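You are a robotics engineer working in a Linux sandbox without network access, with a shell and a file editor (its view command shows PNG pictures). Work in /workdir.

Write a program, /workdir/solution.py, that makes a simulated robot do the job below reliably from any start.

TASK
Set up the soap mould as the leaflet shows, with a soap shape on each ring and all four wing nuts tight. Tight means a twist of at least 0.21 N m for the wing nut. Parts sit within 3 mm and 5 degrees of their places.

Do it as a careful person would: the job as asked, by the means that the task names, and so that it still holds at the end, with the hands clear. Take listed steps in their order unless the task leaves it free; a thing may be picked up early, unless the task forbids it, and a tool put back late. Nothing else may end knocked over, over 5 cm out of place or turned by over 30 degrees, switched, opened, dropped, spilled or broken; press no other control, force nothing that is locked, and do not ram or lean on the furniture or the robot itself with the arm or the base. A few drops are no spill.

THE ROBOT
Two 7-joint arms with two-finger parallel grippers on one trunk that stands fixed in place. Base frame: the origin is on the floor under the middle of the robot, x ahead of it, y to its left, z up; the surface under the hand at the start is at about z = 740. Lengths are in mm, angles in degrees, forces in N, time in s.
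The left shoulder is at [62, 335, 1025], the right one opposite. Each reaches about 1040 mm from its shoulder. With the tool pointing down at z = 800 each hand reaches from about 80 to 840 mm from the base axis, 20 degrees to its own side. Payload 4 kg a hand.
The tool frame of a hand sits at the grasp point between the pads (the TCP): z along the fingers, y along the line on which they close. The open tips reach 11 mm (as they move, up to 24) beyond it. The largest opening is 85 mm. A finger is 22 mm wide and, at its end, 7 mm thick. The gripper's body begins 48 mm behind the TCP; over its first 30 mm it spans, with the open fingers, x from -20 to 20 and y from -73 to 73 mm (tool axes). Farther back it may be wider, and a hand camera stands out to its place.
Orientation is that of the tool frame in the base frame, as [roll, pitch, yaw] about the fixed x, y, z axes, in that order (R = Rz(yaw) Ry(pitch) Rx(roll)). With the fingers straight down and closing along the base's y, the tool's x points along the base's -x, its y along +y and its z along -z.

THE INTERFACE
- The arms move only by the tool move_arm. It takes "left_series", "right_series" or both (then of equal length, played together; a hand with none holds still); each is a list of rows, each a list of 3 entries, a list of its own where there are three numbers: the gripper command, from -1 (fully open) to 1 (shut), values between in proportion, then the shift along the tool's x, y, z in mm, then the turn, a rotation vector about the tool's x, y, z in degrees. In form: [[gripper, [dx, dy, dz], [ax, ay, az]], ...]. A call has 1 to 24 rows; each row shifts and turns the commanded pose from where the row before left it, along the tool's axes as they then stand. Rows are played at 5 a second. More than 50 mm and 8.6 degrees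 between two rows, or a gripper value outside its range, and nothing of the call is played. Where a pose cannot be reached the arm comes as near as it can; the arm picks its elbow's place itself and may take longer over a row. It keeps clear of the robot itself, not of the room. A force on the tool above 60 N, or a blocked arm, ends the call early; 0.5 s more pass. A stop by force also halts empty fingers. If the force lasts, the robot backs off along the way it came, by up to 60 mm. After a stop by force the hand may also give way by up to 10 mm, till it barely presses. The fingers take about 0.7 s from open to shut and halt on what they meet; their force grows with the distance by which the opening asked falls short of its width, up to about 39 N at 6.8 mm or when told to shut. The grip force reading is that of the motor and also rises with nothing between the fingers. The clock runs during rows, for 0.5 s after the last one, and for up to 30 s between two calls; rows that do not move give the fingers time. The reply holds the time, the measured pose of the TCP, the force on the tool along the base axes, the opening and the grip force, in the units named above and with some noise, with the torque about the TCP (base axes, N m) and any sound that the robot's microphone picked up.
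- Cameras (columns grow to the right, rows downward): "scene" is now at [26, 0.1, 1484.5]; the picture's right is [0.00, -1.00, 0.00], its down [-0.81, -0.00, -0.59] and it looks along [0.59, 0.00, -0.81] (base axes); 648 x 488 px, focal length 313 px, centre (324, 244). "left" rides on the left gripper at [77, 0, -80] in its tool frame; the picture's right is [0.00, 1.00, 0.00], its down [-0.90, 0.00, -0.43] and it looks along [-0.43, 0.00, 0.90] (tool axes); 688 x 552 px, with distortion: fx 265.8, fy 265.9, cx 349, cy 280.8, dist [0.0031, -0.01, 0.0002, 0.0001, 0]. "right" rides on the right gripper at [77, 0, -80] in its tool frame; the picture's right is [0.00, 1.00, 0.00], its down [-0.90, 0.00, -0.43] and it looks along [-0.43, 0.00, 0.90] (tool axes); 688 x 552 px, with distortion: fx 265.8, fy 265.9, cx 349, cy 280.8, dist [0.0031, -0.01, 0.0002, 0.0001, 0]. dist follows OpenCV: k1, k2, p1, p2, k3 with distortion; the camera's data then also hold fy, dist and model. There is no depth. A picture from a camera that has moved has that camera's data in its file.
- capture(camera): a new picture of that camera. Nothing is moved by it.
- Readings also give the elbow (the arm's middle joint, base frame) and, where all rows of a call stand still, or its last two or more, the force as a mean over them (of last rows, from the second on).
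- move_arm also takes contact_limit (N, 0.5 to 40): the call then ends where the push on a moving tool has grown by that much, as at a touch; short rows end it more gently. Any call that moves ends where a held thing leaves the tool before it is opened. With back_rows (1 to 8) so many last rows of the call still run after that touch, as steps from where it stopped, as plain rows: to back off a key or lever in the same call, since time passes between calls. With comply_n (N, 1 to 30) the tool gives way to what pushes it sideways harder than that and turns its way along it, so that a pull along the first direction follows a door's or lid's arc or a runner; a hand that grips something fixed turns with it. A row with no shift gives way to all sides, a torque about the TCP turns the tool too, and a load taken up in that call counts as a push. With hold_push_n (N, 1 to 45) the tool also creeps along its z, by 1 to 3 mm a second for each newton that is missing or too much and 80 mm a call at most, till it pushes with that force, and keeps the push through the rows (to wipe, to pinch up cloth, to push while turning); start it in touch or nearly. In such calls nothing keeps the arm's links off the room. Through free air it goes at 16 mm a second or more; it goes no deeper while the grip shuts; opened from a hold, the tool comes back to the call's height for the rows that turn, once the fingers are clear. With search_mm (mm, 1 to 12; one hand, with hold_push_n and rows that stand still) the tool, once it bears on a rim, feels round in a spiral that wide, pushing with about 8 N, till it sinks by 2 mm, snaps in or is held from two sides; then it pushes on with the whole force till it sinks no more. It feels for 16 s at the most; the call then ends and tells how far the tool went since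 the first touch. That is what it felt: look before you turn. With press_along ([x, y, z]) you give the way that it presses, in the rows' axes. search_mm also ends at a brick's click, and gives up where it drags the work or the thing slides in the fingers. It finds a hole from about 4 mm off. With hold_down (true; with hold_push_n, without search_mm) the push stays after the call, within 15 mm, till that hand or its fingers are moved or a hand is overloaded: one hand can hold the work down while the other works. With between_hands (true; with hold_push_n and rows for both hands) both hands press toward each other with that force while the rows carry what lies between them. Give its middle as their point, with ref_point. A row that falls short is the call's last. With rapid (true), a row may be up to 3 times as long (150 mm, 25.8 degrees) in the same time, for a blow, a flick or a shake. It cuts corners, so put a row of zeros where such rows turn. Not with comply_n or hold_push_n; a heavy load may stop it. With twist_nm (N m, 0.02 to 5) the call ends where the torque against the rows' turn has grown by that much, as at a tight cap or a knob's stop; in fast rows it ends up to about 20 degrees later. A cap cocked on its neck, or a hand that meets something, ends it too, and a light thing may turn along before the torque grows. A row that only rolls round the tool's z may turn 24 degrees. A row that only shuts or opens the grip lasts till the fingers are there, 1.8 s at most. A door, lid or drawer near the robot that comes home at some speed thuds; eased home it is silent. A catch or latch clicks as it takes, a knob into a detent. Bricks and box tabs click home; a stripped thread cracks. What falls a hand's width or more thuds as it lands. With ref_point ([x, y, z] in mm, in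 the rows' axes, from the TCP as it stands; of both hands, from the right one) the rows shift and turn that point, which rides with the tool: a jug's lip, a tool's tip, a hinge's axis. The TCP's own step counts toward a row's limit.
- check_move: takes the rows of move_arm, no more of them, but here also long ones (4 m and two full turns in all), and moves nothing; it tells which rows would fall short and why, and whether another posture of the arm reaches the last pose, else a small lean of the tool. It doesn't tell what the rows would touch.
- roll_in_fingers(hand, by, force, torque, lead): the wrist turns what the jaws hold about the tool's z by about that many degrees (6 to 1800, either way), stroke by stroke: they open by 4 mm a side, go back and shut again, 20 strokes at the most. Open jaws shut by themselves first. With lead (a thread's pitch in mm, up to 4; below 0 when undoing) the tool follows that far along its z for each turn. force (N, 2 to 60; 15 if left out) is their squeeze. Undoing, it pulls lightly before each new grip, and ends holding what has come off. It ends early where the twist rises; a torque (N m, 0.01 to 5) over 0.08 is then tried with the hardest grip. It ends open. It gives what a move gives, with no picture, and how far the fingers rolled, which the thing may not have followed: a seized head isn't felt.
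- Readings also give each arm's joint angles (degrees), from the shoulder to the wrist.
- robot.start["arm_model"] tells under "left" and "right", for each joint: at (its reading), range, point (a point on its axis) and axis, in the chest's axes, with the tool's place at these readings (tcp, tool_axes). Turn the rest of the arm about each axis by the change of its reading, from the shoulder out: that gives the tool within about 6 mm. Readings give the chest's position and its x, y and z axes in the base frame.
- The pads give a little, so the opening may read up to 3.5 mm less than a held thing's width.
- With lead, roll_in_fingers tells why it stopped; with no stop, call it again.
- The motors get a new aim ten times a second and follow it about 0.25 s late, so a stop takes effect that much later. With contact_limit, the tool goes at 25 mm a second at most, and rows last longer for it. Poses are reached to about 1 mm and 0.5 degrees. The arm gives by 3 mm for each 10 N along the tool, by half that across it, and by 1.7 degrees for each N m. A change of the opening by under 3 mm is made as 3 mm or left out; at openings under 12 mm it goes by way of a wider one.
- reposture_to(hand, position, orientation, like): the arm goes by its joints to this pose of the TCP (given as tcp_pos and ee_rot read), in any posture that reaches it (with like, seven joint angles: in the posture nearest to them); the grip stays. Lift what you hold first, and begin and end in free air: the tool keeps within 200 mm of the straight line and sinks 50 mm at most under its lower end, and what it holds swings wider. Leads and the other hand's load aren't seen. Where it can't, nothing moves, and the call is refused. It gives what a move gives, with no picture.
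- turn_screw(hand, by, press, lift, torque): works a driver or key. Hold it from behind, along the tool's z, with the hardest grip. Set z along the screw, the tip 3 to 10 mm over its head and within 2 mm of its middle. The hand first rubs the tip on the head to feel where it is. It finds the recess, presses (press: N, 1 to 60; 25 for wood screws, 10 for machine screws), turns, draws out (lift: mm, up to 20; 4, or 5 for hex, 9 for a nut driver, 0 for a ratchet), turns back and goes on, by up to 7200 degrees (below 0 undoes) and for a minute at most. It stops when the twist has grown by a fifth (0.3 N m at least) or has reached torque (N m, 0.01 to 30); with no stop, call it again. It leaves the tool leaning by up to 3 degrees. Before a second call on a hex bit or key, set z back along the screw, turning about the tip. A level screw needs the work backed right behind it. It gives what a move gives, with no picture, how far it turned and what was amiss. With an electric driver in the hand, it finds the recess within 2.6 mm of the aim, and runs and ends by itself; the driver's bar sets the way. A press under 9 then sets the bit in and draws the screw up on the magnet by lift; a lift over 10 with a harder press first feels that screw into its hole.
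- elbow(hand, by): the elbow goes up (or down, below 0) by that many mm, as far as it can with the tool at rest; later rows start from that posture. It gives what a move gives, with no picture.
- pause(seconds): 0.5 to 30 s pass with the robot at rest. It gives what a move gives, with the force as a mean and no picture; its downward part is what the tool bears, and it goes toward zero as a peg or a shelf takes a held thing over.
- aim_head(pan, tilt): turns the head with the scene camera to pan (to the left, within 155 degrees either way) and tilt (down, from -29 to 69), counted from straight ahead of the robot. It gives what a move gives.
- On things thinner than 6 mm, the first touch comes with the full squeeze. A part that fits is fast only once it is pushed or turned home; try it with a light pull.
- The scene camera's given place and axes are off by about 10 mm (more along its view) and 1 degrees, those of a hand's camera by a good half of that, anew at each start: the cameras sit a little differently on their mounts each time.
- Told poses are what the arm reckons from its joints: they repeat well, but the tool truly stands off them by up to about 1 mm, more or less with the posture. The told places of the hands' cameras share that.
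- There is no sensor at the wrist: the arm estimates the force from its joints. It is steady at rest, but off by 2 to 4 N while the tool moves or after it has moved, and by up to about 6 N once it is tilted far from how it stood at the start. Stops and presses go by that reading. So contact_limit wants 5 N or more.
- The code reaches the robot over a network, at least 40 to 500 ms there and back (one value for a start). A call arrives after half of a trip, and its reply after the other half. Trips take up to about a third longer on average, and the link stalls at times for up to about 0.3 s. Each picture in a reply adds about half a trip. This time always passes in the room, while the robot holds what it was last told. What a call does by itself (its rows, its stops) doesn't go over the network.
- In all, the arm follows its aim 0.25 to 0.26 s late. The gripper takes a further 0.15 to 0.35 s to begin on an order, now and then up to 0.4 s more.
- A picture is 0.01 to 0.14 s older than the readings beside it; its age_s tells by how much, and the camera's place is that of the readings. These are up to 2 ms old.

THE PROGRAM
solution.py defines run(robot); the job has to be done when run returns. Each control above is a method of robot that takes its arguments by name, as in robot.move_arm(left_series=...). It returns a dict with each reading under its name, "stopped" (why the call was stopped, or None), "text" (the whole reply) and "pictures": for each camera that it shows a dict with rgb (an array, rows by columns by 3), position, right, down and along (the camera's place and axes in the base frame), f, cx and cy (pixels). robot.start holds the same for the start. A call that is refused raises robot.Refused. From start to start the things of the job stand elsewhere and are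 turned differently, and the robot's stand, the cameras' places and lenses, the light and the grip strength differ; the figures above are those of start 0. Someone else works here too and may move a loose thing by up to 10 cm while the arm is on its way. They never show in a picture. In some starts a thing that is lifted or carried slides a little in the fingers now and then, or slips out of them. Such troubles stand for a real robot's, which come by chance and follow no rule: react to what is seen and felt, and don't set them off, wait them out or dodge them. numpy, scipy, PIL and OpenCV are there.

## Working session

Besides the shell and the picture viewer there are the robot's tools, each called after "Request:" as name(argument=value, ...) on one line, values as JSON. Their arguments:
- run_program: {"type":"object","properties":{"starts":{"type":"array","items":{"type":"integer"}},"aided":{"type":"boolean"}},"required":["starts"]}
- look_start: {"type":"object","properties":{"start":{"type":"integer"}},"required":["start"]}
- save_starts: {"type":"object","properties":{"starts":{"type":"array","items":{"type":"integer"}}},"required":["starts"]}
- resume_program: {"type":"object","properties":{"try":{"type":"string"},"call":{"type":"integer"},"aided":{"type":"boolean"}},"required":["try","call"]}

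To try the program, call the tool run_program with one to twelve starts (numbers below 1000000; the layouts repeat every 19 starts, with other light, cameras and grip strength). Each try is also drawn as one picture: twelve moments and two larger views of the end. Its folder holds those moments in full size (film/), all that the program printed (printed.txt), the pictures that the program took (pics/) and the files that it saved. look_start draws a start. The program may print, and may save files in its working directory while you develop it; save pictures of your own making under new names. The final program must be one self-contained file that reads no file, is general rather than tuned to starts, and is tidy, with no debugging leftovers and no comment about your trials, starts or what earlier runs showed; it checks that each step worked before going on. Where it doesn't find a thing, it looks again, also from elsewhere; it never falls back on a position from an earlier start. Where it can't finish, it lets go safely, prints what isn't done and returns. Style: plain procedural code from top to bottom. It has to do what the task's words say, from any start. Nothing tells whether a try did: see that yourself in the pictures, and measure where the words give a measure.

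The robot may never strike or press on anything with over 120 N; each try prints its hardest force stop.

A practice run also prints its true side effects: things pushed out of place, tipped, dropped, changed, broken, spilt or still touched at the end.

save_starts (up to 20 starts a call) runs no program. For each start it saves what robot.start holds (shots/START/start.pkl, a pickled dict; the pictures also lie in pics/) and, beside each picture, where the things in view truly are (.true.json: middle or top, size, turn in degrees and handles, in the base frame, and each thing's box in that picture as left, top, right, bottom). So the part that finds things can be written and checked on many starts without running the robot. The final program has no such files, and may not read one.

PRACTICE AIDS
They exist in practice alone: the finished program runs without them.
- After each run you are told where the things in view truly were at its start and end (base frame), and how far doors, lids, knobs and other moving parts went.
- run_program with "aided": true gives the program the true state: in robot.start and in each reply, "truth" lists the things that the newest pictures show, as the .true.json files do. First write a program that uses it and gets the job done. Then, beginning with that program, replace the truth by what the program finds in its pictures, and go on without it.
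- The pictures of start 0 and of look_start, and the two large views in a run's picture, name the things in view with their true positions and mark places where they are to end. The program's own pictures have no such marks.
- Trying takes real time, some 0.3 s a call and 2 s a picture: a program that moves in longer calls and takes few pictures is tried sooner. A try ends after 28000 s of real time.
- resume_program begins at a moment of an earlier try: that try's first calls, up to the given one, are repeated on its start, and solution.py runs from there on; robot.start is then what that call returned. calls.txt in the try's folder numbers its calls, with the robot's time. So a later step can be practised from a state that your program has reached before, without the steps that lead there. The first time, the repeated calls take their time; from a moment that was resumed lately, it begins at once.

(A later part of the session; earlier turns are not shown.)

```bash
cd /workdir && ls && wc -l src/*.py dev/*.py && cat dev/build.sh && cat src/a_parts.py src/b_arms.py
```

```text
dev
pics
runs
shots
solution.py
src
start0
   235 src/a_parts.py
   171 src/b_arms.py
   312 src/c_see.py
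   172 src/d_survey.py
    71 src/e_grip.py
   124 src/f_handle.py
    18 src/z_run.py
    36 dev/cam0.py
    17 dev/cmd.py
   130 dev/dims.py
   131 dev/dims2.py
    17 dev/expo.py
    14 dev/grid.py
    50 dev/harness.py
     9 dev/joints.py
    32 dev/lib0.py
    52 dev/lib1.py
  1103 dev/main.py
    18 dev/mont.py
    42 dev/replay.py
     7 dev/t1.py
    18 dev/t10.py
     8 dev/t11.py
    11 dev/t12.py
    29 dev/t13.py
    19 dev/t2.py
    15 dev/t3.py
     9 dev/t4.py
    34 dev/t5.py
    13 dev/t6.py
    29 dev/t7.py
    26 dev/t8.py
    18 dev/t9.py
  2990 total
#!/bin/bash
# build.sh [final | dev [extra python lines]]
cd /workdir
cat src/[a-z]_*.py > dev/main.py
if [ "$1" = final ]; then cp dev/main.py solution.py; else cat dev/main.py dev/harness.py > solution.py; echo "$2" >> solution.py; fi
python3 -c "import ast;ast.parse(open('solution.py').read())"
"""Sets up the soap mould as its leaflet shows.

The hand cameras are calibrated on the mould base. Each part is then found by its
colour and outline, measured by fitting its edges, gripped, measured again in the
hand, lined up over its place and felt home. Lengths are in mm, angles in degrees.
"""
from itertools import product

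import cv2
import numpy as np
from scipy.optimize import least_squares
from scipy.spatial.transform import Rotation

TABLE = 740.0       # height of the table top
FLOOR = 18.0        # heights from here on are over the underside of the mould base
LINER = 18.3
RIM = 58.0
STUD_TOP = 83.0
RACK = 8.0          # how far the rack holds its parts over the table
STUDS = [(x, y) for x in (-112, 112) for y in (-90, 90)]
RINGS = np.array([(x, y) for x in (-62, 0, 62) for y in (-41, 41)])
HANDS = ('left', 'right')
SIDE = {'left': 1, 'right': -1}

arms = {}           # what is known of each arm and its camera
things = []         # what is known of the things on the table


class Trouble(Exception):
    """A step did not work."""


# ---------------------------------------------------------------- poses

def frame(position=(0, 0, 0), yaw=0.0, pitch=0.0):
    pose = np.eye(4)
    pose[:3, :3] = Rotation.from_euler('yz', [pitch, yaw], degrees=True).as_matrix()
    pose[:3, 3] = position
    return pose


def tool_frame(position, azimuth, lean=0.0):
    """Fingers down with the camera on the side of azimuth; a lean turns its view away from them."""
    return frame(position, azimuth, -lean) @ np.diag([1.0, -1, -1, 1])


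def apply(pose, points):
    return np.asarray(points, float) @ pose[:3, :3].T + pose[:3, 3]


def inverse(pose):
    return np.linalg.inv(pose)


def shifted(pose, shift):
    return frame(shift) @ pose


def raised(pose, height):
    return shifted(pose, (0, 0, height))


def twisted(pose, twist):
    """The pose after a shift and a turn (radians) about its own origin, both in base axes."""
    result = shifted(pose, twist[:3])
    result[:3, :3] = Rotation.from_rotvec(twist[3:]).as_matrix() @ pose[:3, :3]
    return result


def twist_between(start, end):
    turn = Rotation.from_matrix(end[:3, :3] @ start[:3, :3].T).as_rotvec()
    return np.r_[end[:3, 3] - start[:3, 3], turn]


def yaw_of(pose):
    return np.degrees(np.arctan2(pose[1, 0], pose[0, 0]))


def wrap(angle, period=360.0):
    return (angle + period / 2) % period - period / 2


def apart(a, b):
    return np.linalg.norm(a[:2, 3] - b[:2, 3])


# ---------------------------------------------------------------- the parts
# A part's frame has its origin under its middle, x along its length and z up.

def rectangle(x, y):
    return np.array([(-x, -y), (x, -y), (x, y), (-x, y)], float)


def arc(x, y, radius, start=0, end=360, count=20):
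    angles = np.radians(np.linspace(start, end, count, endpoint=end - start < 360))
    return np.c_[x + radius * np.cos(angles), y + radius * np.sin(angles)]


def turned_copies(points, count):
    spatial = np.c_[points, np.zeros(len(points))]
    return np.vstack([apply(frame(yaw=360 * k / count), spatial)[:, :2] for k in range(count)])


def loop(outline, z, weight=1.0):
    """Edges round an outline, as rows of start, end and weight."""
    points = np.c_[outline, np.full(len(outline), z)]
    return np.c_[points, np.roll(points, -1, 0), np.full(len(points), weight)]


def prism(outline, low, high, low_weight=0.3):
    count = len(outline)
    uprights = np.c_[outline, np.full(count, low), outline, np.full(count, high), np.full(count, 0.6)]
    return np.vstack([loop(outline, high), loop(outline, low, low_weight), uprights])


def plate(profile, half_thickness):
    """Edges of an upright plate with this side view."""
    edges = prism(np.array(profile, float), -half_thickness, half_thickness)[:, [0, 2, 1, 3, 5, 4, 6]]
    edges[:, 6] = np.where(np.maximum(edges[:, 2], edges[:, 5]) > 0, 1.0, 0.3)
    return edges


def part(top, height, colour, period, edges, solids, posts=(), bulk=None):
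    """top: outline seen from above; period: the turn after which it looks the same; solids: boxes
    that hide what lies behind them; posts: upright cylinders; bulk: boxes to keep the hand out of."""
    bulk = bulk or [(*top.min(0), 0, *top.max(0), height)]
    bulk += [(x - radius, y - radius, 0, x + radius, y + radius, high + 2) for x, y, radius, _, high in posts]
    return dict(top=top, height=height, colour=colour, period=period, edges=edges,
                solids=np.array(solids, float), posts=posts, bulk=np.array(bulk, float))


def wall(half_length, half_width, grooves, holes):
    outline = [(-half_length, -half_width), (half_length, -half_width), (half_length, half_width)]
    solids, last = [(-half_length, -half_width, 0, half_length, half_width - 5, 40)], half_length
    for middle, half in grooves:
        outline += [(middle + half, half_width), (middle + half, half_width - 5),
                    (middle - half, half_width - 5), (middle - half, half_width)]
        solids.append((middle + half, 0, 0, last, half_width, 40))
        last = middle - half
    outline.append((-half_length, half_width))
    solids.append((-half_length, 0, 0, last, half_width, 40))
    edges = np.vstack([prism(np.array(outline, float), 0, 40)] + [loop(arc(x, 0, 3.5), 40) for x in holes])
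    return part(rectangle(half_length, half_width), 40, 'pine', 360, edges, solids)


def soap(outline, colour, period):
    middles = (outline + np.roll(outline, -1, 0)) / 2
    core = [(min(x, 0), min(y, 0), 0, max(x, 0), max(y, 0), 24) for x, y in middles[::3] * 0.9]
    edges = np.vstack([loop(outline, 24), loop(outline, 0, 0.3)])
    return part(outline, 24, colour, period, edges, core + [(-6, -6, 0, 6, 6, 24)])


def on_sheet(points):
    """Points of the leaning leaflet, given to the right of and up from the middle of its foot."""
    right, up = np.moveaxis(np.asarray(points, float), -1, 0)
    return np.stack([up * np.sin(np.radians(30)), -right, 4 + up * np.cos(np.radians(30))], -1)


WING = [(6, 2), (14, 7), (16.5, 12), (15, 16), (12, 17), (6, 8)]
SHEET = on_sheet(rectangle(210, 148.5) + (0, 148.5))
PARTS = {
    'base': part(rectangle(132, 106), FLOOR, 'busy', 180,
                 np.vstack([loop(rectangle(90, 79), LINER), loop(rectangle(131.4, 105.4), FLOOR - 0.5, 0.7)]),
                 [(-131, -105, 0, 131, 105, FLOOR - 1)], [(x, y, 3, FLOOR + 3, STUD_TOP - 2) for x, y in STUDS]),
    'leaflet': part(rectangle(40, 210) + (40, 0), 4, 'white', 360,
                    np.c_[SHEET, np.roll(SHEET, -1, 0), np.ones(4)],
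                    [(k * 15 + 15, -210, 0, 170, 210, k * 26 + 26) for k in range(10)],
                    bulk=[(k * 15 - 8, -218, 0, 180, 218, k * 26 + 30) for k in range(10)]),
    'rack': part(rectangle(70, 92), 15, None, 180, None, [(-66, -80, 0, 66, 80, 14)]),
    'long wall': wall(127, 10, [(97, 6.5), (31, 2.5), (-31, 2.5), (-97, 6.5)], (-112, 112)),
    'end wall': wall(84, 6, [(0, 2.5)], ()),
    'long divider': part(rectangle(95, 2), 40, 'blue', 180,
                         plate([(-95, 0), (95, 0), (95, 40), (33.5, 40), (33.5, 19.5), (28.5, 19.5), (28.5, 40),
                                (-28.5, 40), (-28.5, 19.5), (-33.5, 19.5), (-33.5, 40), (-95, 40)], 2),
                         [(-95, -2, 0, 95, 2, 19.5), (-95, -2, 0, -33.5, 2, 40), (33.5, -2, 0, 95, 2, 40),
                          (-28.5, -2, 0, 28.5, 2, 40)]),
    'cross divider': part(rectangle(84, 2), 40, 'white', 180,
                          plate([(-84, 0), (-2.5, 0), (-2.5, 20.5), (2.5, 20.5), (2.5, 0), (84, 0), (84, 40),
                                 (-84, 40)], 2), [(-84, -2, 0, 84, 2, 40)]),
    'clamp bar': part(rectangle(101, 16), 12, 'brown', 180,
                      np.vstack([prism(rectangle(100.9, 15.9), 0, 12), loop(arc(-90, 0, 3.75), 12),
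                                 loop(arc(90, 0, 3.75), 12)]), [(-100.9, -15.9, 0, 100.9, 15.9, 12)]),
    'heart': soap(np.vstack([[(0, -15.5)], arc(8, 6.5, 9, -42, 150, 12), arc(-8, 6.5, 9, 30, 222, 12)]), 'red', 360),
    'star': soap(turned_copies(np.vstack([arc(0, 14.9, 2.1, 20, 160, 4), [(-5.5, 7.5)]]), 5), 'yellow', 72),
    'flower': soap(turned_copies(arc(0, 10.3, 6.2, 4, 176, 7)[:-1], 6), 'purple', 60),
    'wing nut': part(np.array([(-16, -2), (-6, -3), (-4, -7), (4, -7), (6, -3), (16, -2), (16, 2), (6, 3), (4, 7),
                               (-4, 7), (-6, 3), (-16, 2)], float), 8, 'brass', 180,
                     np.vstack([loop(arc(0, 0, 7), 8), loop(arc(0, 0, 3), 8), plate(WING, 1.5),
                                plate(np.array(WING) * (-1, 1), 1.5)]),
                     [(-5, -5, 0, 5, 5, 8), (7, -1.5, 6, 14, 1.5, 12), (-14, -1.5, 6, -7, 1.5, 12)],
                     [(0, 0, 7, 1, 7)], [(-16, -4, 0, 16, 4, 18)]),
}
SOAPS = ('heart', 'star', 'flower')
RACKED = ('end wall', 'long divider', 'cross divider')


def finger_tip(opening):
    """How far the tips reach beyond the TCP."""
    return 24.3 - 57.15 * (1 - np.sqrt(1 - ((opening / 2 - 5) / 57.15) ** 2))


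def hand_boxes(opening):
    """The gripper as boxes in the tool frame."""
    tip, inner = finger_tip(opening), opening / 2
    finger = [(-11, inner, tip - 38, 11, inner + 7.5, tip), (-8, inner, tip - 38, 8, inner + 14, tip - 15),
              (-18, inner / 2 + 10, -60, 18, inner + 22, tip - 40), (-12, inner, -75, 12, inner / 2 + 52, tip - 44)]
    mirrored = [(x0, -y1, z0, x1, -y0, z1) for x0, y0, z0, x1, y1, z1 in finger]
    return np.array(finger + mirrored + [(-24, -40, -75, 24, 40, -48)])


def corners(box):
    return np.array([(box[i], box[j], box[k]) for i in (0, 3) for j in (1, 4) for k in (2, 5)], float)


def thing(kind, pose):
    return dict(kind=kind, pose=pose, placed=False)


def all_of(*kinds):
    return [t for t in things if t['kind'] in kinds]


def loose(kind):
    return [t for t in all_of(kind) if not t['placed']]


def mould():
    """The base and all that is set on it."""
    return all_of('base') + [t for t in things if t['placed']]


def others(*left_out):
    return [t for t in things if not any(t is gone for gone in left_out)]


# ---------------------------------------------------------------- the arms

ELBOW_BIAS = {'left': 5.0, 'right': 20.0}   # keeps the right elbow in, off the room's wall
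CARRY = TABLE + 150                         # height of the TCP on its ways
STILL = [0.0, 0.0, 0.0]


def note(reply):
    for hand in HANDS:
        pose = frame(reply[hand + '_tcp_pos'])
        pose[:3, :3] = Rotation.from_euler('xyz', reply[hand + '_ee_rot'], degrees=True).as_matrix()
        arms[hand].update(tool=pose, joints=np.array(reply[hand + '_joint angles']),
                          width=reply[hand + '_grip_width'], force=np.array(reply[hand + '_wrist_force']),
                          torque=np.array(reply[hand + '_wrist_torque']))
    return reply


def forward(hand, joints):
    """The tool's pose, and each joint's axis and a point on it."""
    model, pose, axes, points = arms[hand]['model'], arms[hand]['chest'], [], []
    given = np.array(model['axis']) / np.linalg.norm(model['axis'], axis=1)[:, None]
    turns = Rotation.from_rotvec(given * np.radians(joints - model['at'])[:, None]).as_matrix()
    for axis, point, turn in zip(given, np.array(model['point']), turns):
        axes.append(pose[:3, :3] @ axis)
        points.append(apply(pose, point))
        step = np.eye(4)
        step[:3, :3], step[:3, 3] = turn, point - turn @ point
        pose = pose @ step
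    tool = np.eye(4)
    tool[:3, :3], tool[:3, 3] = np.array(model['tool_axes']).T, model['tcp']
    return pose @ tool, np.array(axes), np.array(points)


def bearing(hand, pose):
    """The direction from the shoulder to the wrist."""
    offset = apply(pose, (0, 0, -310)) - arms[hand]['shoulder']
    return np.degrees(np.arctan2(offset[1], offset[0]))


def wrist_turn(hand, pose):
    """How far the camera is turned from pointing away from the shoulder, in the last joint's sense."""
    return -SIDE[hand] * wrap(yaw_of(pose) - bearing(hand, pose))


def present_turn(hand):
    last = arms[hand]['joints'][6]
    return last + wrap(wrist_turn(hand, arms[hand]['tool']) - last)


def posture(hand, pose):
    """Joint angles with the elbow up, and how near they come to a limit (below 0: out of reach)."""
    turn = wrist_turn(hand, pose)
    joints = np.array([-SIDE[hand] * bearing(hand, pose), 35, ELBOW_BIAS[hand] - 0.24 * turn, 85, 0, 60, turn])
    for _ in range(25):
        tool, axes, points = forward(hand, joints)
        error = twist_between(tool, pose) * (1, 1, 1, 300, 300, 300)
        if np.linalg.norm(error) < 0.5:
            break
        jacobian = np.vstack([np.cross(axes, tool[:3, 3] - points).T, 300 * axes.T])
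        jacobian[:, 2] = 0
        step = np.linalg.solve(jacobian.T @ jacobian + 25 * np.eye(7), jacobian.T @ error)
        joints = joints + np.degrees(np.clip(step, -0.4, 0.4))
    limits = np.array(arms[hand]['model']['range'])
    margin = np.minimum(joints - limits[:, 0], limits[:, 1] - joints).min()
    return joints, margin - np.linalg.norm(error)


def grip_for(opening):
    return float(np.clip(1 - 2 * opening / 85, -1, 1))


def steps_to(start, end, turn=None, length=45.0, angle=8.0):
    """Poses on the straight way, turning about the vertical by turn if it is given."""
    turn = wrap(yaw_of(end) - yaw_of(start)) if turn is None else turn
    rest = Rotation.from_matrix((frame(yaw=turn) @ start)[:3, :3].T @ end[:3, :3]).as_rotvec()
    shift = end[:3, 3] - start[:3, 3]
    count = int(max(1, np.ceil(np.linalg.norm(shift) / length),
                    np.ceil((abs(turn) + np.degrees(np.linalg.norm(rest))) / angle)))
    poses = []
    for share in np.arange(1, count + 1) / count:
        pose = frame(start[:3, 3] + share * shift, share * turn)
        pose[:3, :3] = pose[:3, :3] @ start[:3, :3] @ Rotation.from_rotvec(share * rest).as_matrix()
        poses.append(pose)
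    return poses


def play(robot, hand, rows, **options):
    for first in range(0, len(rows), 24):
        reply = note(robot.move_arm(**{hand + '_series': rows[first:first + 24]}, **options))
        if reply['stopped']:
            break
    return reply


def follow(robot, hand, poses, **options):
    rows, last = [], arms[hand]['tool']
    for pose in poses:
        step = inverse(last) @ pose
        turn = Rotation.from_matrix(step[:3, :3]).as_rotvec(degrees=True)
        rows.append([arms[hand]['grip'], step[:3, 3].tolist(), turn.tolist()])
        last = pose
    return play(robot, hand, rows, **options)


def move(robot, hand, goal, length=45.0, **options):
    return follow(robot, hand, steps_to(arms[hand]['tool'], goal, length=length), **options)


def set_grip(robot, hand, opening):
    arms[hand]['grip'] = grip_for(opening)
    return play(robot, hand, [[arms[hand]['grip'], STILL, STILL]])


def way_to(hand, goal):
    """Up, back from the leaflet, across with the wrist turning the way it can, forward and down."""
    start = arms[hand]['tool']
    turn = (bearing(hand, goal) - SIDE[hand] * wrist_turn(hand, goal)
            - bearing(hand, start) + SIDE[hand] * present_turn(hand))
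    front = min([t['pose'][0, 3] - 90 for t in all_of('leaflet')], default=np.inf)
    if apart(start, goal) < 60 and abs(turn) < 30:
        front = np.inf
    high = [raised(pose, max(0, CARRY - pose[2, 3])) for pose in (start, goal)]
    back = [shifted(pose, (min(0, front - pose[0, 3]), 0, 0)) for pose in high]
    across = steps_to(back[0], back[1], turn, length=40)
    shoulder = arms[hand]['shoulder'][:2]
    near = min([290] + [np.linalg.norm(pose[:2, 3] - shoulder) for pose in back])
    for pose in across:
        offset = pose[:2, 3] - shoulder
        pose[:2, 3] = shoulder + offset * max(1, near / np.linalg.norm(offset))
    poses = []
    for leg in (steps_to(start, high[0]), steps_to(high[0], back[0]), across, steps_to(back[1], high[1]),
                steps_to(high[1], goal)):
        last = poses[-1] if poses else start
        if len(leg) > 1 or not np.allclose(leg[0], last, atol=1e-3):
            poses += ([last] if poses else []) + leg
    return poses or [goal]


def travel(robot, hand, goal):
    """Goes to a pose through free air, with the other hand out of the way."""
    other = HANDS[hand == 'left']
    if not arms[other]['parked']:
        park(robot, other)
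    arms[hand]['parked'] = False
    for _ in range(2):
        stopped = follow(robot, hand, way_to(hand, goal))['stopped']
        if stopped:
            raise Trouble('the %s hand was %s' % (hand, stopped))
        if np.linalg.norm(twist_between(arms[hand]['tool'], goal) * (1, 1, 1, 150, 150, 150)) < 8:
            return
    raise Trouble('the %s hand cannot get to %s' % (hand, goal[:3, 3].round()))


def rest_pose(hand):
    return tool_frame((370, SIDE[hand] * 335 + 60 * (hand == 'left'), 1030), 90)


def straighten(robot, hand, pose):
    """Takes the planned posture at this pose."""
    angles = Rotation.from_matrix(pose[:3, :3]).as_euler('xyz', degrees=True)
    note(robot.reposture_to(hand=hand, position=pose[:3, 3].tolist(), orientation=angles.tolist(),
                            like=posture(hand, pose)[0].tolist()))


def park(robot, hand):
    follow(robot, hand, way_to(hand, rest_pose(hand)))
    if abs(arms[hand]['joints'][2] - posture(hand, rest_pose(hand))[0][2]) > 18:
        straighten(robot, hand, rest_pose(hand))
    arms[hand]['parked'] = True
```

```bash
cd /workdir && cat src/c_see.py src/d_survey.py
```

```text
# ---------------------------------------------------------------- seeing

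# Hue, its tolerance, the saturation that counts in full and the least brightness, against the table's.
COLOURS = {'pine': (-60, 16, 0.22, -0.25), 'brown': (-33, 15, 0.2, -0.75), 'blue': (135, 30, 0.18, -0.6),
           'red': (4, 16, 0.45, -0.7), 'yellow': (-80, 14, 0.5, -0.35), 'purple': (50, 20, 0.3, -0.7),
           'brass': (-74, 20, 0.3, -1.6)}


def camera_pose(picture):
    pose = frame(picture['position'])
    pose[:3, :3] = Rotation.from_matrix(np.array([picture[k] for k in ('right', 'down', 'along')]).T).as_matrix()
    return pose


def look(robot, hand):
    arm = arms[hand]
    note(robot.pause(seconds=0.5))
    picture = robot.capture(camera=hand)['pictures'][hand]
    rgb = picture['rgb'].astype(np.float32)
    view = dict(hand=hand, tool=arm['tool'], pose=arm['tool'] @ arm['mount'], width=arm['width'],
                focal=np.array([picture['f'], picture['fy']]), centre=np.array([picture['cx'], picture['cy']]),
                dist=picture['dist'], rgb=rgb, light=cv2.GaussianBlur((rgb / 255) ** 2.2, (0, 0), 0.7))
    view['clear'] = clear_of_hand(view)
    return view


def look_from_head(robot):
    picture = robot.capture(camera='scene')['pictures']['scene']
    return dict(pose=camera_pose(picture), focal=np.full(2, picture['f']), dist=np.zeros(5),
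                centre=np.array([picture['cx'], picture['cy']]), rgb=picture['rgb'].astype(np.float32))


def project(view, points):
    local = apply(inverse(view['pose']), points)
    depth = np.maximum(local[..., 2], 1.0)
    x, y = local[..., 0] / depth, local[..., 1] / depth
    r2 = np.minimum(x * x + y * y, 3.5)
    k1, k2, p1, p2, k3 = view['dist']
    scale = 1 + r2 * (k1 + r2 * (k2 + r2 * k3))
    return np.stack([x * scale + 2 * p1 * x * y + p2 * (r2 + 2 * x * x),
                     y * scale + p1 * (r2 + 2 * y * y) + 2 * p2 * x * y], -1) * view['focal'] + view['centre']


def sample(image, pixels, how=cv2.INTER_LINEAR):
    pixels = np.clip(pixels, -1e4, 1e4).astype(np.float32)
    return cv2.remap(image, pixels[..., 0], pixels[..., 1], how)


def blank(mask, view, pose, boxes, margin):
    """Strikes boxes from a mask of the picture."""
    for box in boxes:
        points = apply(pose, corners(box))
        if apply(inverse(view['pose']), points)[:, 2].min() > 5:
            ends = np.linspace(points[:, None], points[None], 4).reshape(-1, 3)
            hull = cv2.convexHull(np.clip(project(view, ends), -3000, 3000).round().astype(np.int32))
            cv2.fillConvexPoly(mask, hull, 0)
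            cv2.polylines(mask, [hull], True, 0, 2 * margin + 1)


def clear_of_hand(view):
    mask = np.zeros(view['rgb'].shape[:2], np.uint8)
    mask[4:-4, 4:-4] = 1
    blank(mask, view, view['tool'], hand_boxes(view['width']), 2 if arms[view['hand']]['calibrated'] else 20)
    return mask


def tones(view):
    """Redness, blueness and brightness of each pixel, as logarithms against the table's."""
    if 'tones' not in view:
        log = np.log(cv2.GaussianBlur(view['rgb'], (0, 0), 0.8) + 6)
        values = np.dstack([log[..., 0] - log[..., 1], log[..., 2] - log[..., 1], log.max(2)])
        lit = values[(view['clear'] > 0) & (values[..., 2] > 4.4) & (values[..., 2] < 5.54)][::7]
        arm = arms[view['hand']]
        if 'table' not in arm:
            cool = lit[:, 1] - lit[:, 0]
            arm['table'] = np.median(lit[cool > np.percentile(cool, 85) - 0.08], 0)
        like = lit[np.linalg.norm(lit[:, :2] - arm['table'][:2], axis=1) < 0.05]
        view['tones'] = values - (np.median(like, 0) if len(like) > 1500 else arm['table'])
    return view['tones']


def likeness(view, colour):
    """How much each pixel looks like this colour, from 0 to 1."""
    red, blue, bright = np.moveaxis(tones(view), 2, 0)
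    saturation = np.hypot(red, blue)
    if colour == 'white':
        return np.clip(1.6 - saturation / 0.15, 0, 1) * np.clip((bright + 0.3) / 0.7, 0, 1)
    if colour == 'busy':
        return np.maximum(np.clip(saturation / 0.12 - 0.7, 0, 1), np.clip(bright / 0.12 - 1, 0, 1))
    hue, tolerance, full, darkest = COLOURS[colour]
    off = wrap(np.degrees(np.arctan2(blue, red)) - hue) / tolerance
    return (np.exp(-0.5 * off ** 4) * np.clip(2 * saturation / full - 1, 0, 1)
            * np.clip((bright - darkest) / 0.25 + 0.3, 0, 1)).astype(np.float32)


def hidden(points, eye, bodies):
    covered = np.zeros(len(points), bool)
    for body in bodies:
        local, solids = inverse(body['pose']), PARTS[body['kind']]['solids']
        origin = apply(local, eye)
        rays = (apply(local, points) - origin + 1e-9)[:, None]
        low, high = (solids[:, :3] + 0.15 - origin) / rays, (solids[:, 3:] - 0.15 - origin) / rays
        enter, leave = np.minimum(low, high).max(2), np.maximum(low, high).min(2)
        covered |= ((enter < leave) & (enter < 1) & (leave > 0)).any(1)
    return covered


def edge_points(view, body):
    """Points a few pixels apart along a body's edges, with their directions and weights."""
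    model, eye = PARTS[body['kind']], view['pose'][:3, 3]
    edges = [model['edges']]
    for x, y, radius, low, high in model['posts']:
        sight = (x, y) - apply(inverse(body['pose']), eye)[:2]
        across = np.array([-sight[1], sight[0]]) * radius / max(np.linalg.norm(sight), 1)
        edges += [[*side, low, *side, high, 0.7] for side in ((x, y) + across, (x, y) - across)]
    edges = np.vstack(edges)
    starts, spans = apply(body['pose'], edges[:, :3]), (edges[:, 3:6] - edges[:, :3]) @ body['pose'][:3, :3].T
    sights = starts + spans / 2 - eye
    pixels = np.linalg.norm(np.cross(spans, sights), axis=1) * view['focal'][0] / (sights ** 2).sum(1)
    counts = np.clip(pixels / 3, 1, 120).astype(int)
    index = np.repeat(np.arange(len(edges)), counts)
    shares = np.concatenate([(np.arange(n) + 0.5) / n for n in counts])
    weights = edges[:, 6] * np.minimum(pixels / 3, 1)
    directions = spans / np.linalg.norm(spans, axis=1)[:, None]
    return starts[index] + spans[index] * shares[:, None], directions[index], weights[index]


def trace(view, bodies, blockers, reach):
    """How strongly the picture changes across the bodies' visible edges, up to reach pixels to each side."""
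    points, directions, weights = map(np.concatenate, zip(*[edge_points(view, body) for body in bodies]))
    pixels = project(view, points)
    seen = sample(view['clear'], pixels[None], cv2.INTER_NEAREST)[0] > 0
    near = [body for body in blockers if apart(body['pose'], bodies[0]['pose']) < 330]
    seen[seen] = ~hidden(points[seen], view['pose'][:3, 3], bodies + near)
    if seen.sum() < 8:
        return None
    points, directions, weights, pixels = points[seen], directions[seen], weights[seen], pixels[seen]
    along = project(view, points + 0.2 * directions) - pixels
    along /= np.linalg.norm(along, axis=1)[:, None] + 1e-9
    normal = np.c_[-along[:, 1], along[:, 0]]
    gain = np.stack([((project(view, points + 0.1 * axis) - pixels) * normal).sum(1) * 10 for axis in np.eye(3)], 1)
    offsets = np.arange(-np.ceil(reach) - 1.5, np.ceil(reach) + 1.6, 0.5)
    lines = pixels[:, None] + normal[:, None] * offsets[:, None]
    profile = sum(sample(view['light'], lines + side * along[:, None], cv2.INTER_CUBIC) for side in (-1, 0, 1)) / 3
    change = np.linalg.norm(profile[:, 3:] - profile[:, :-3], axis=2)
    level = np.maximum(profile[:, 3:] + profile[:, :-3], 0).mean(2) / 2 + 0.01
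    strength = np.clip(change / level ** 0.6 / 0.16 - 0.15, 0, 1)
    strength *= sample(view['clear'], (lines[:, 3:] + lines[:, :-3]) / 2, cv2.INTER_NEAREST)
    arm = points - bodies[0]['pose'][:3, 3]
    return dict(offsets=(offsets[3:] + offsets[:-3]) / 2, change=change, strength=strength, weights=weights,
                jacobian=np.c_[gain, np.cross(arm, gain)], pixels=pixels, normal=normal)


def nearest_edges(traced, reach):
    """For each point the offset of the likeliest edge in the picture, and that edge's strength."""
    change, offsets = traced['change'], traced['offsets']
    peaks = (change[:, 1:-1] > change[:, :-2]) & (change[:, 1:-1] >= change[:, 2:])
    score = peaks * traced['strength'][:, 1:-1] * np.exp(-0.5 * (offsets[1:-1] / (0.6 * reach)) ** 2)
    rows, best = np.arange(len(change)), score.argmax(1) + 1
    before, peak, after = (change[rows, best + k] for k in (-1, 0, 1))
    fine = np.clip(0.25 * (before - after) / np.minimum(before - 2 * peak + after, -1e-9), -0.5, 0.5)
    return offsets[best] + fine, traced['strength'][rows, best] * (score.max(1) > 0)


def move_bodies(bodies, twist):
    change = twisted(bodies[0]['pose'], twist) @ inverse(bodies[0]['pose'])
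    for body in bodies:
        body['pose'] = change @ body['pose']


def sweep(views, bodies, blockers, shift, turn, plane=np.eye(4)):
    """Moves the bodies in the x-y plane of this frame, by up to a shift and a turn about the
    first one's origin, to where most of their edges show."""
    model = PARTS[bodies[0]['kind']]
    top = apply(bodies[0]['pose'], (0, 0, model['height']))
    scale = views[0]['focal'][0] / max(min(np.linalg.norm(view['pose'][:3, 3] - top) for view in views) / 1.2, 70)
    size = np.abs(model['top']).max()
    swing = np.radians(turn) * size
    step = max(1.2 / scale, shift / 10, swing / 8)
    shifts, swings = (np.arange(-round(limit / step), round(limit / step) + 1) * step for limit in (shift, swing))
    grid = np.stack(np.meshgrid(shifts, shifts, swings), -1).reshape(-1, 3)
    twists = np.c_[grid[:, :2] @ plane[:3, :2].T, np.outer(grid[:, 2] / size, plane[:3, 2])]
    score = np.zeros(len(grid))
    for view in views:
        traced = trace(view, bodies, blockers, min(60, (1.4 * shift + swing) * scale))
        if traced:
            change, offsets = traced['change'], traced['offsets']
            crests = traced['strength'] * (change >= cv2.dilate(change, np.ones((1, 3), np.uint8)))
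            spread = 2 * int(step * scale) + 1
            crests = cv2.blur(cv2.dilate(crests, np.ones((1, spread), np.uint8)), (spread, 1))
            rows = np.arange(0, len(crests), 1 + len(crests) // 400)
            columns = ((twists @ traced['jacobian'][rows].T - offsets[0]) * 2).round().astype(int)
            shown = crests[rows, np.clip(columns, 0, len(offsets) - 1)]
            score += shown @ traced['weights'][rows] * len(crests) / len(rows)
    distance = (grid ** 2).sum(1) / (2 * shift ** 2 + swing ** 2)
    move_bodies(bodies, twists[np.argmax(score * (1 - 0.1 * distance))])


def fit(views, bodies, blockers, slack, reaches=(5, 3, 2, 1.5)):
    """Moves the bodies as one onto their edges in the pictures. slack: how far each of x, y, z and the
    turns about them may be off. Returns the share of their visible edges that the pictures bear out."""
    start, support = bodies[0]['pose'], 0.0
    prior = np.diag(1 / (np.r_[slack[:3], np.radians(slack[3:])] + 1e-6) ** 2)
    for reach in reaches:
        traces = [t for t in (trace(view, bodies, blockers, reach) for view in views) if t]
        if not traces:
            return 0.0
        offsets, strengths = map(np.concatenate, zip(*[nearest_edges(t, reach) for t in traces]))
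        jacobian, weights = (np.concatenate([t[key] for t in traces]) for key in ('jacobian', 'weights'))
        so_far, twist = twist_between(start, bodies[0]['pose']), np.zeros(6)
        for width in (0.6 * reach, 0.4 * reach, 0.25 * reach, 0.25 * reach):
            trust = 4 * weights * strengths / (1 + ((offsets - jacobian @ twist) / width) ** 2) ** 2
            twist = np.linalg.solve(jacobian.T @ (jacobian * trust[:, None]) + prior,
                                    jacobian.T @ (trust * offsets) - prior @ so_far)
        move_bodies(bodies, twist)
        agrees = (np.abs(offsets - jacobian @ twist) < 0.8) * np.minimum(2 * strengths, 1)
        support = agrees @ weights / (weights.sum() + 3)
    return support


ON_TABLE = (10, 10, 0, 0, 0, 10)


def plan_view(views, colour, known, centre, span, height, step):
    """The pictures' likeness to a colour on a level plane, with known things struck out."""
    xs, ys = (centre[k] + np.arange(-span[k], span[k] + step / 2, step) for k in (0, 1))
    grid = np.dstack([*np.meshgrid(xs, ys), np.full((len(ys), len(xs)), height)])
    total, weights = 0, 1e-9
    for view in views:
        mask = view['clear'].copy()
        for body in known:
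            if body['kind'] != 'rack':
                blank(mask, view, body['pose'], PARTS[body['kind']]['bulk'], 2)
        pixels, sights = project(view, grid), view['pose'][:3, 3] - grid
        distance = np.linalg.norm(sights, axis=2)
        weight = sample(mask, pixels, cv2.INTER_NEAREST) * (sights[..., 2] / distance) ** 6 * (300 / distance) ** 2
        total, weights = total + weight * sample(likeness(view, colour), pixels), weights + weight
    return (total / weights).astype(np.float32), xs, ys


def stencil(kind, yaw, step):
    """A filter for the part's top against a band around it."""
    top = PARTS[kind]['top']
    outline = apply(frame(yaw=yaw), np.c_[top, np.zeros(len(top))])[:, :2] / step
    band = int(8 / step)
    half = np.abs(outline).max(0).astype(int) + band + 2
    inside = np.zeros(2 * half[::-1] + 1, np.uint8)
    cv2.fillPoly(inside, [((outline + half) * 16).round().astype(np.int32)], 1, shift=4)
    around = cv2.dilate(inside, cv2.getStructuringElement(cv2.MORPH_ELLIPSE, (2 * band + 1,) * 2)) - inside
    return (inside / inside.sum() - around / around.sum()).astype(np.float32)


def sightings(kind, views, known, centre, span, count):
    """The likeliest places of a part by its colour and outline, best first, with their scores."""
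    model = PARTS[kind]
    size = np.abs(model['top']).max()
    step = 1.5 if size < 30 or max(span) < 200 else 2.5
    scene, xs, ys = plan_view(views, model['colour'], known, centre, np.add(span, size), TABLE + model['height'], step)
    yaws = np.arange(0, model['period'], 12) if size < 30 else np.arange(0, 180, 2.5)
    best, best_yaw = np.full(scene.shape, -1.0, np.float32), np.zeros(scene.shape)
    for yaw in yaws:
        score = cv2.filter2D(scene, -1, stencil(kind, yaw, step), borderType=cv2.BORDER_CONSTANT)
        best_yaw[score > best] = yaw
        best = np.maximum(best, score)
    best *= np.outer(np.abs(ys - centre[1]) <= span[1], np.abs(xs - centre[0]) <= span[0])
    found = []
    for _ in range(count):
        row, column = np.unravel_index(best.argmax(), best.shape)
        pose = frame((xs[column], ys[row], TABLE), best_yaw[row, column])
        found.append((float(best[row, column]), pose))
        room = rectangle(*(np.abs(model['top']).max(0) + 12))
        outline = (apply(pose, np.c_[room, np.zeros(4)])[:, :2] - (xs[0], ys[0])) / step
        cv2.fillPoly(best, [outline.round().astype(np.int32)], 0)
    return found


def groove_contrast(views, body):
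    """How much more a wall's top is broken on its grooved side than on the other."""
    half_width = PARTS[body['kind']]['top'][:, 1].max()
    middles = (0,) if body['kind'] == 'end wall' else (-97, -31, 31, 97)
    total = 0.0
    for view, middle in product(views, middles):
        strips = np.dstack([*np.meshgrid(middle + np.arange(-16.0, 17), np.array([1, -1]) * (half_width - 2.5)),
                            np.full((2, 33), 40)])
        pixels = project(view, apply(body['pose'], strips))
        if sample(view['clear'], pixels, cv2.INTER_NEAREST).all():
            colours = np.log(sample(view['rgb'], pixels) + 6)
            plain = np.linspace(colours[:, :5].mean(1), colours[:, -5:].mean(1), 33, axis=1)
            breaks = cv2.blur(np.linalg.norm(colours - plain, axis=2), (3, 1))[:, 10:-10].max(1)
            total += (breaks[0] - breaks[1]) * np.linalg.norm(pixels[0, 0] - pixels[0, -1]) / 33
    return total


def measure(kind, pose, views, known, heights=None, shift=10):
    """The part that fits best near this pose, whichever way round, and how well it fits."""
    model, results = PARTS[kind], []
    small = np.abs(model['top']).max() < 30
    views = sorted(views, key=lambda view: apart(view['pose'], pose))[:3]
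    for height in heights or [pose[2, 3]]:
        for turn in range(0, model['period'], 36) if small else (0,):
            body = thing(kind, frame((*pose[:2, 3], height), yaw_of(pose) + turn))
            sweep(views, [body], known, shift, 20 if small else 3)
            if kind.endswith('wall'):
                fit(views, [body], known, ON_TABLE)
                if groove_contrast(views, body) < 0:
                    body['pose'] = body['pose'] @ frame(yaw=180)
                sweep(views, [body], known, 6, 0.5)
            results.append((fit(views, [body], known, ON_TABLE), body))
    support, body = max(results, key=lambda result: result[0])
    turn = wrap(yaw_of(body['pose']) - yaw_of(pose), model['period'])
    body['pose'] = frame(body['pose'][:3, 3], yaw_of(pose) + turn)
    return support, body
# ---------------------------------------------------------------- getting to know the table

KIT = {'long wall': 2, 'clamp bar': 2, 'end wall': 2, 'long divider': 1, 'cross divider': 2,
       'heart': 2, 'flower': 2, 'star': 2, 'wing nut': 4}
WHOLE_TABLE = ((530, 0), (370, 720))
PLAN, PLAN_SCALE = np.array([101.4, 45.2]), 0.324    # where on the leaflet its plan is, and how large
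CAMERA = np.array([77.0, 0, -80])


def wake(robot):
    start = robot.start
    chest = frame(start['chest position'])
    chest[:3, :3] = np.array(start['chest axes']).T
    things.clear()
    for hand in HANDS:
        model = start['arm_model'][hand]
        arms[hand] = dict(model=model, chest=chest, shoulder=apply(chest, model['point'][1]), grip=-1.0,
                          calibrated=False, parked=True)
    note(start)
    for hand in HANDS:
        arms[hand]['mount'] = inverse(arms[hand]['tool']) @ camera_pose(start['pictures'][hand])
    for hand in HANDS[::-1]:
        straighten(robot, hand, rest_pose(hand))


def with_camera_at(position, azimuth, lean=0.0):
    pose = tool_frame(STILL, azimuth, lean)
    return shifted(pose, position - apply(pose, CAMERA))


def look_over_table(robot, hand):
    views = []
    spots = {'left': [(400, 580, 90, 5), (450, 330, 90, 5), (380, 130, 90, 0)],
             'right': [(380, -230, 90, -15), (450, -200, 90, 5), (450, 20, 90, 5)]}
    for x, y, azimuth, lean in spots[hand]:
        travel(robot, hand, with_camera_at((x, y, TABLE + 370), azimuth, lean))
        views.append(look(robot, hand))
    return views


def find_leaflet(robot):
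    """The place at which a leaning sheet is brightest against what lies around it."""
    for pan, tilt in ((0, 48), (12, 42), (-12, 42)):
        note(robot.aim_head(pan=pan, tilt=tilt))
        view = look_from_head(robot)
        bright = np.log(cv2.GaussianBlur(view['rgb'].min(2), (0, 0), 1.0) + 6)
        rims = [rectangle(210 + margin, 148.5 + margin) + (0, 148.5) for margin in (-7, 9)]
        rims = on_sheet([np.linspace(rim, np.roll(rim, -1, 0), 14)[1:-1].reshape(-1, 2) for rim in rims])
        best = (0, (800, 0), 0)
        for step, count, turn in ((10, 36, 3), (2, 6, 0.7)):
            offsets = np.arange(-count, count + 1) * step
            feet = np.stack(np.meshgrid(best[1][0] + offsets, best[1][1] + offsets, TABLE), -1).reshape(-1, 3)
            for yaw in best[2] + turn * np.arange(-10, 11):
                inside, outside = (sample(bright, project(view, feet[:, None] + apply(frame(yaw=yaw), rim)))
                                   for rim in rims)
                scores = (np.clip(inside - outside, -0.3, 0.3) * (outside > 2.5)).mean(1) / 0.3
                best = max(best, (scores.max(), tuple(feet[scores.argmax()]), yaw))
        if best[0] > 0.5:
            return thing('leaflet', frame(*best[1:]))
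    raise Trouble('the leaflet is not to be seen')


def find_base(views):
    for _, pose in sightings('base', views, things, *WHOLE_TABLE, 3):
        nearest = min(views, key=lambda view: apart(view['pose'], pose))
        for turn in (0, 90):
            support, base = measure('base', pose @ frame(yaw=turn), [nearest], [], shift=25)
            if support > 0.5:
                return base
    raise Trouble('the mould base is not to be seen')


def calibrate(robot, hand, base, earlier):
    """Finds how the camera sits on the hand, from views of the base from all sides."""
    arm, views = arms[hand], []
    middle = apply(base['pose'], (0, 0, FLOOR))
    outward = bearing(hand, tool_frame(middle, 0))
    for turn, aside, height in ((90, 70, 220), (90, -70, 240), (0, 60, 210), (-90, -50, 230)):
        azimuth = outward + turn
        spot = middle + apply(frame(yaw=azimuth), (50, aside, height))
        travel(robot, hand, with_camera_at(spot, azimuth, 5))
        views.append(look(robot, hand))
    marks = np.c_[rectangle(130, 100), np.full(4, FLOOR)]
    for shift in (16, 3):
        seen = []
        for view in views:
            body = thing('base', base['pose'])
            sweep([view], [body], [], shift, 2)
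            if fit([view], [body], [], (10, 10, 10, 3, 3, 3), (8, 5, 3, 2, 1.5)) > 0.5:
                seen.append((view['tool'], apply(inverse(view['pose']) @ body['pose'], marks)))
        if len(seen) < 3:
            raise Trouble('the %s camera cannot be calibrated' % hand)

        def misfit(x):
            place = apply(frame((x[6], x[7], TABLE), x[8]), marks)
            mount = twisted(arm['mount'], x[:6])
            return np.concatenate([(apply(tool @ mount, points) - place).ravel() for tool, points in seen])

        result = least_squares(misfit, np.r_[np.zeros(6), base['pose'][:2, 3], yaw_of(base['pose'])])
        base['pose'] = frame((*result.x[6:8], TABLE), result.x[8])
        arm.update(mount=twisted(arm['mount'], result.x[:6]), calibrated=True)
        for view in views + earlier:
            view['pose'] = view['tool'] @ arm['mount']
            view['clear'] = clear_of_hand(view)
    print('%s camera calibrated to %.2f mm' % (hand, result.fun.std()))
    return views


def find_all(kind, views, count, centre, span):
    """Adds up to count more parts of this kind to what is known."""
    added = []
    for score, pose in sightings(kind, views, things, centre, span, count + 3):
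        if len(added) < count and score > 0.12:
            support, body = measure(kind, pose, views, things, (TABLE, TABLE + RACK) if kind in RACKED else None)
            report('found %.2f' % score, support, body)
            if support > 0.4 and all(apart(body['pose'], t['pose']) > 15 for t in all_of(kind)):
                things.append(body)
                added.append(body)
    return added


def survey(robot):
    leaflet = find_leaflet(robot)
    things.append(leaflet)
    views = {'left': look_over_table(robot, 'left')}
    base = find_base(views['left'])
    things.append(base)
    views['left'] += calibrate(robot, 'left', base, views['left'])
    views['right'] = look_over_table(robot, 'right')
    views['right'] += calibrate(robot, 'right', base, views['right'])
    views = views['left'] + views['right']
    sweep(views, [leaflet], [], 25, 3)
    fit(views, [leaflet], [], ON_TABLE)
    for kind, count in KIT.items():
        find_all(kind, views, count, *WHOLE_TABLE)
    things.extend(thing('rack', raised(t['pose'], TABLE - t['pose'][2, 3])) for t in all_of('long divider'))


def read_plan(view, sheet):
    """The places of the soaps in the leaflet's plan, or None."""
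    xs, ys = np.arange(-150, 150, 1.5), np.arange(-120, 120, 1.5)
    pixels = project(view, apply(sheet, on_sheet(PLAN + PLAN_SCALE * np.dstack(np.meshgrid(xs, ys)))))
    shapes = []
    for kind in SOAPS:
        scene = sample(likeness(view, PARTS[kind]['colour']) * view['clear'], pixels).astype(np.float32)
        scores = np.array([cv2.filter2D(scene, -1, stencil(kind, yaw, 1.5)) for yaw in (0, 180)])
        for _ in range(2):
            turned, row, column = np.unravel_index(scores.argmax(), scores.shape)
            if scores.max() < 0.3:
                return None
            shapes.append((kind, xs[column], ys[row], 180 * turned))
            scores[:, np.hypot(*np.meshgrid(xs - xs[column], ys - ys[row])) < 35] = 0
    spots = np.array([shape[1:3] for shape in shapes])
    misses = np.linalg.norm((spots - spots.mean(0))[:, None] - RINGS, axis=2)
    if misses.min(0).max() > 20:
        return None
    return [(kind, frame((*RINGS[ring], LINER), yaw)) for (kind, _, _, yaw), ring in zip(shapes, misses.argmin(1))]


def read_leaflet(robot):
    sheet = all_of('leaflet')[0]['pose']
    spot = frame(apply(sheet, on_sheet(PLAN)), yaw_of(sheet))
    options = [(hand, with_camera_at(apply(spot, (-back, side * 30, 170)), yaw_of(sheet) + side * 90))
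               for back in (90, 130) for hand in HANDS for side in (1, -1)]
    for hand, pose in sorted(options, key=lambda option: -min(posture(*option)[1], 25))[:3]:
        travel(robot, hand, pose)
        plan = read_plan(look(robot, hand), sheet)
        if plan:
            return plan
    raise Trouble('the leaflet cannot be read')
```

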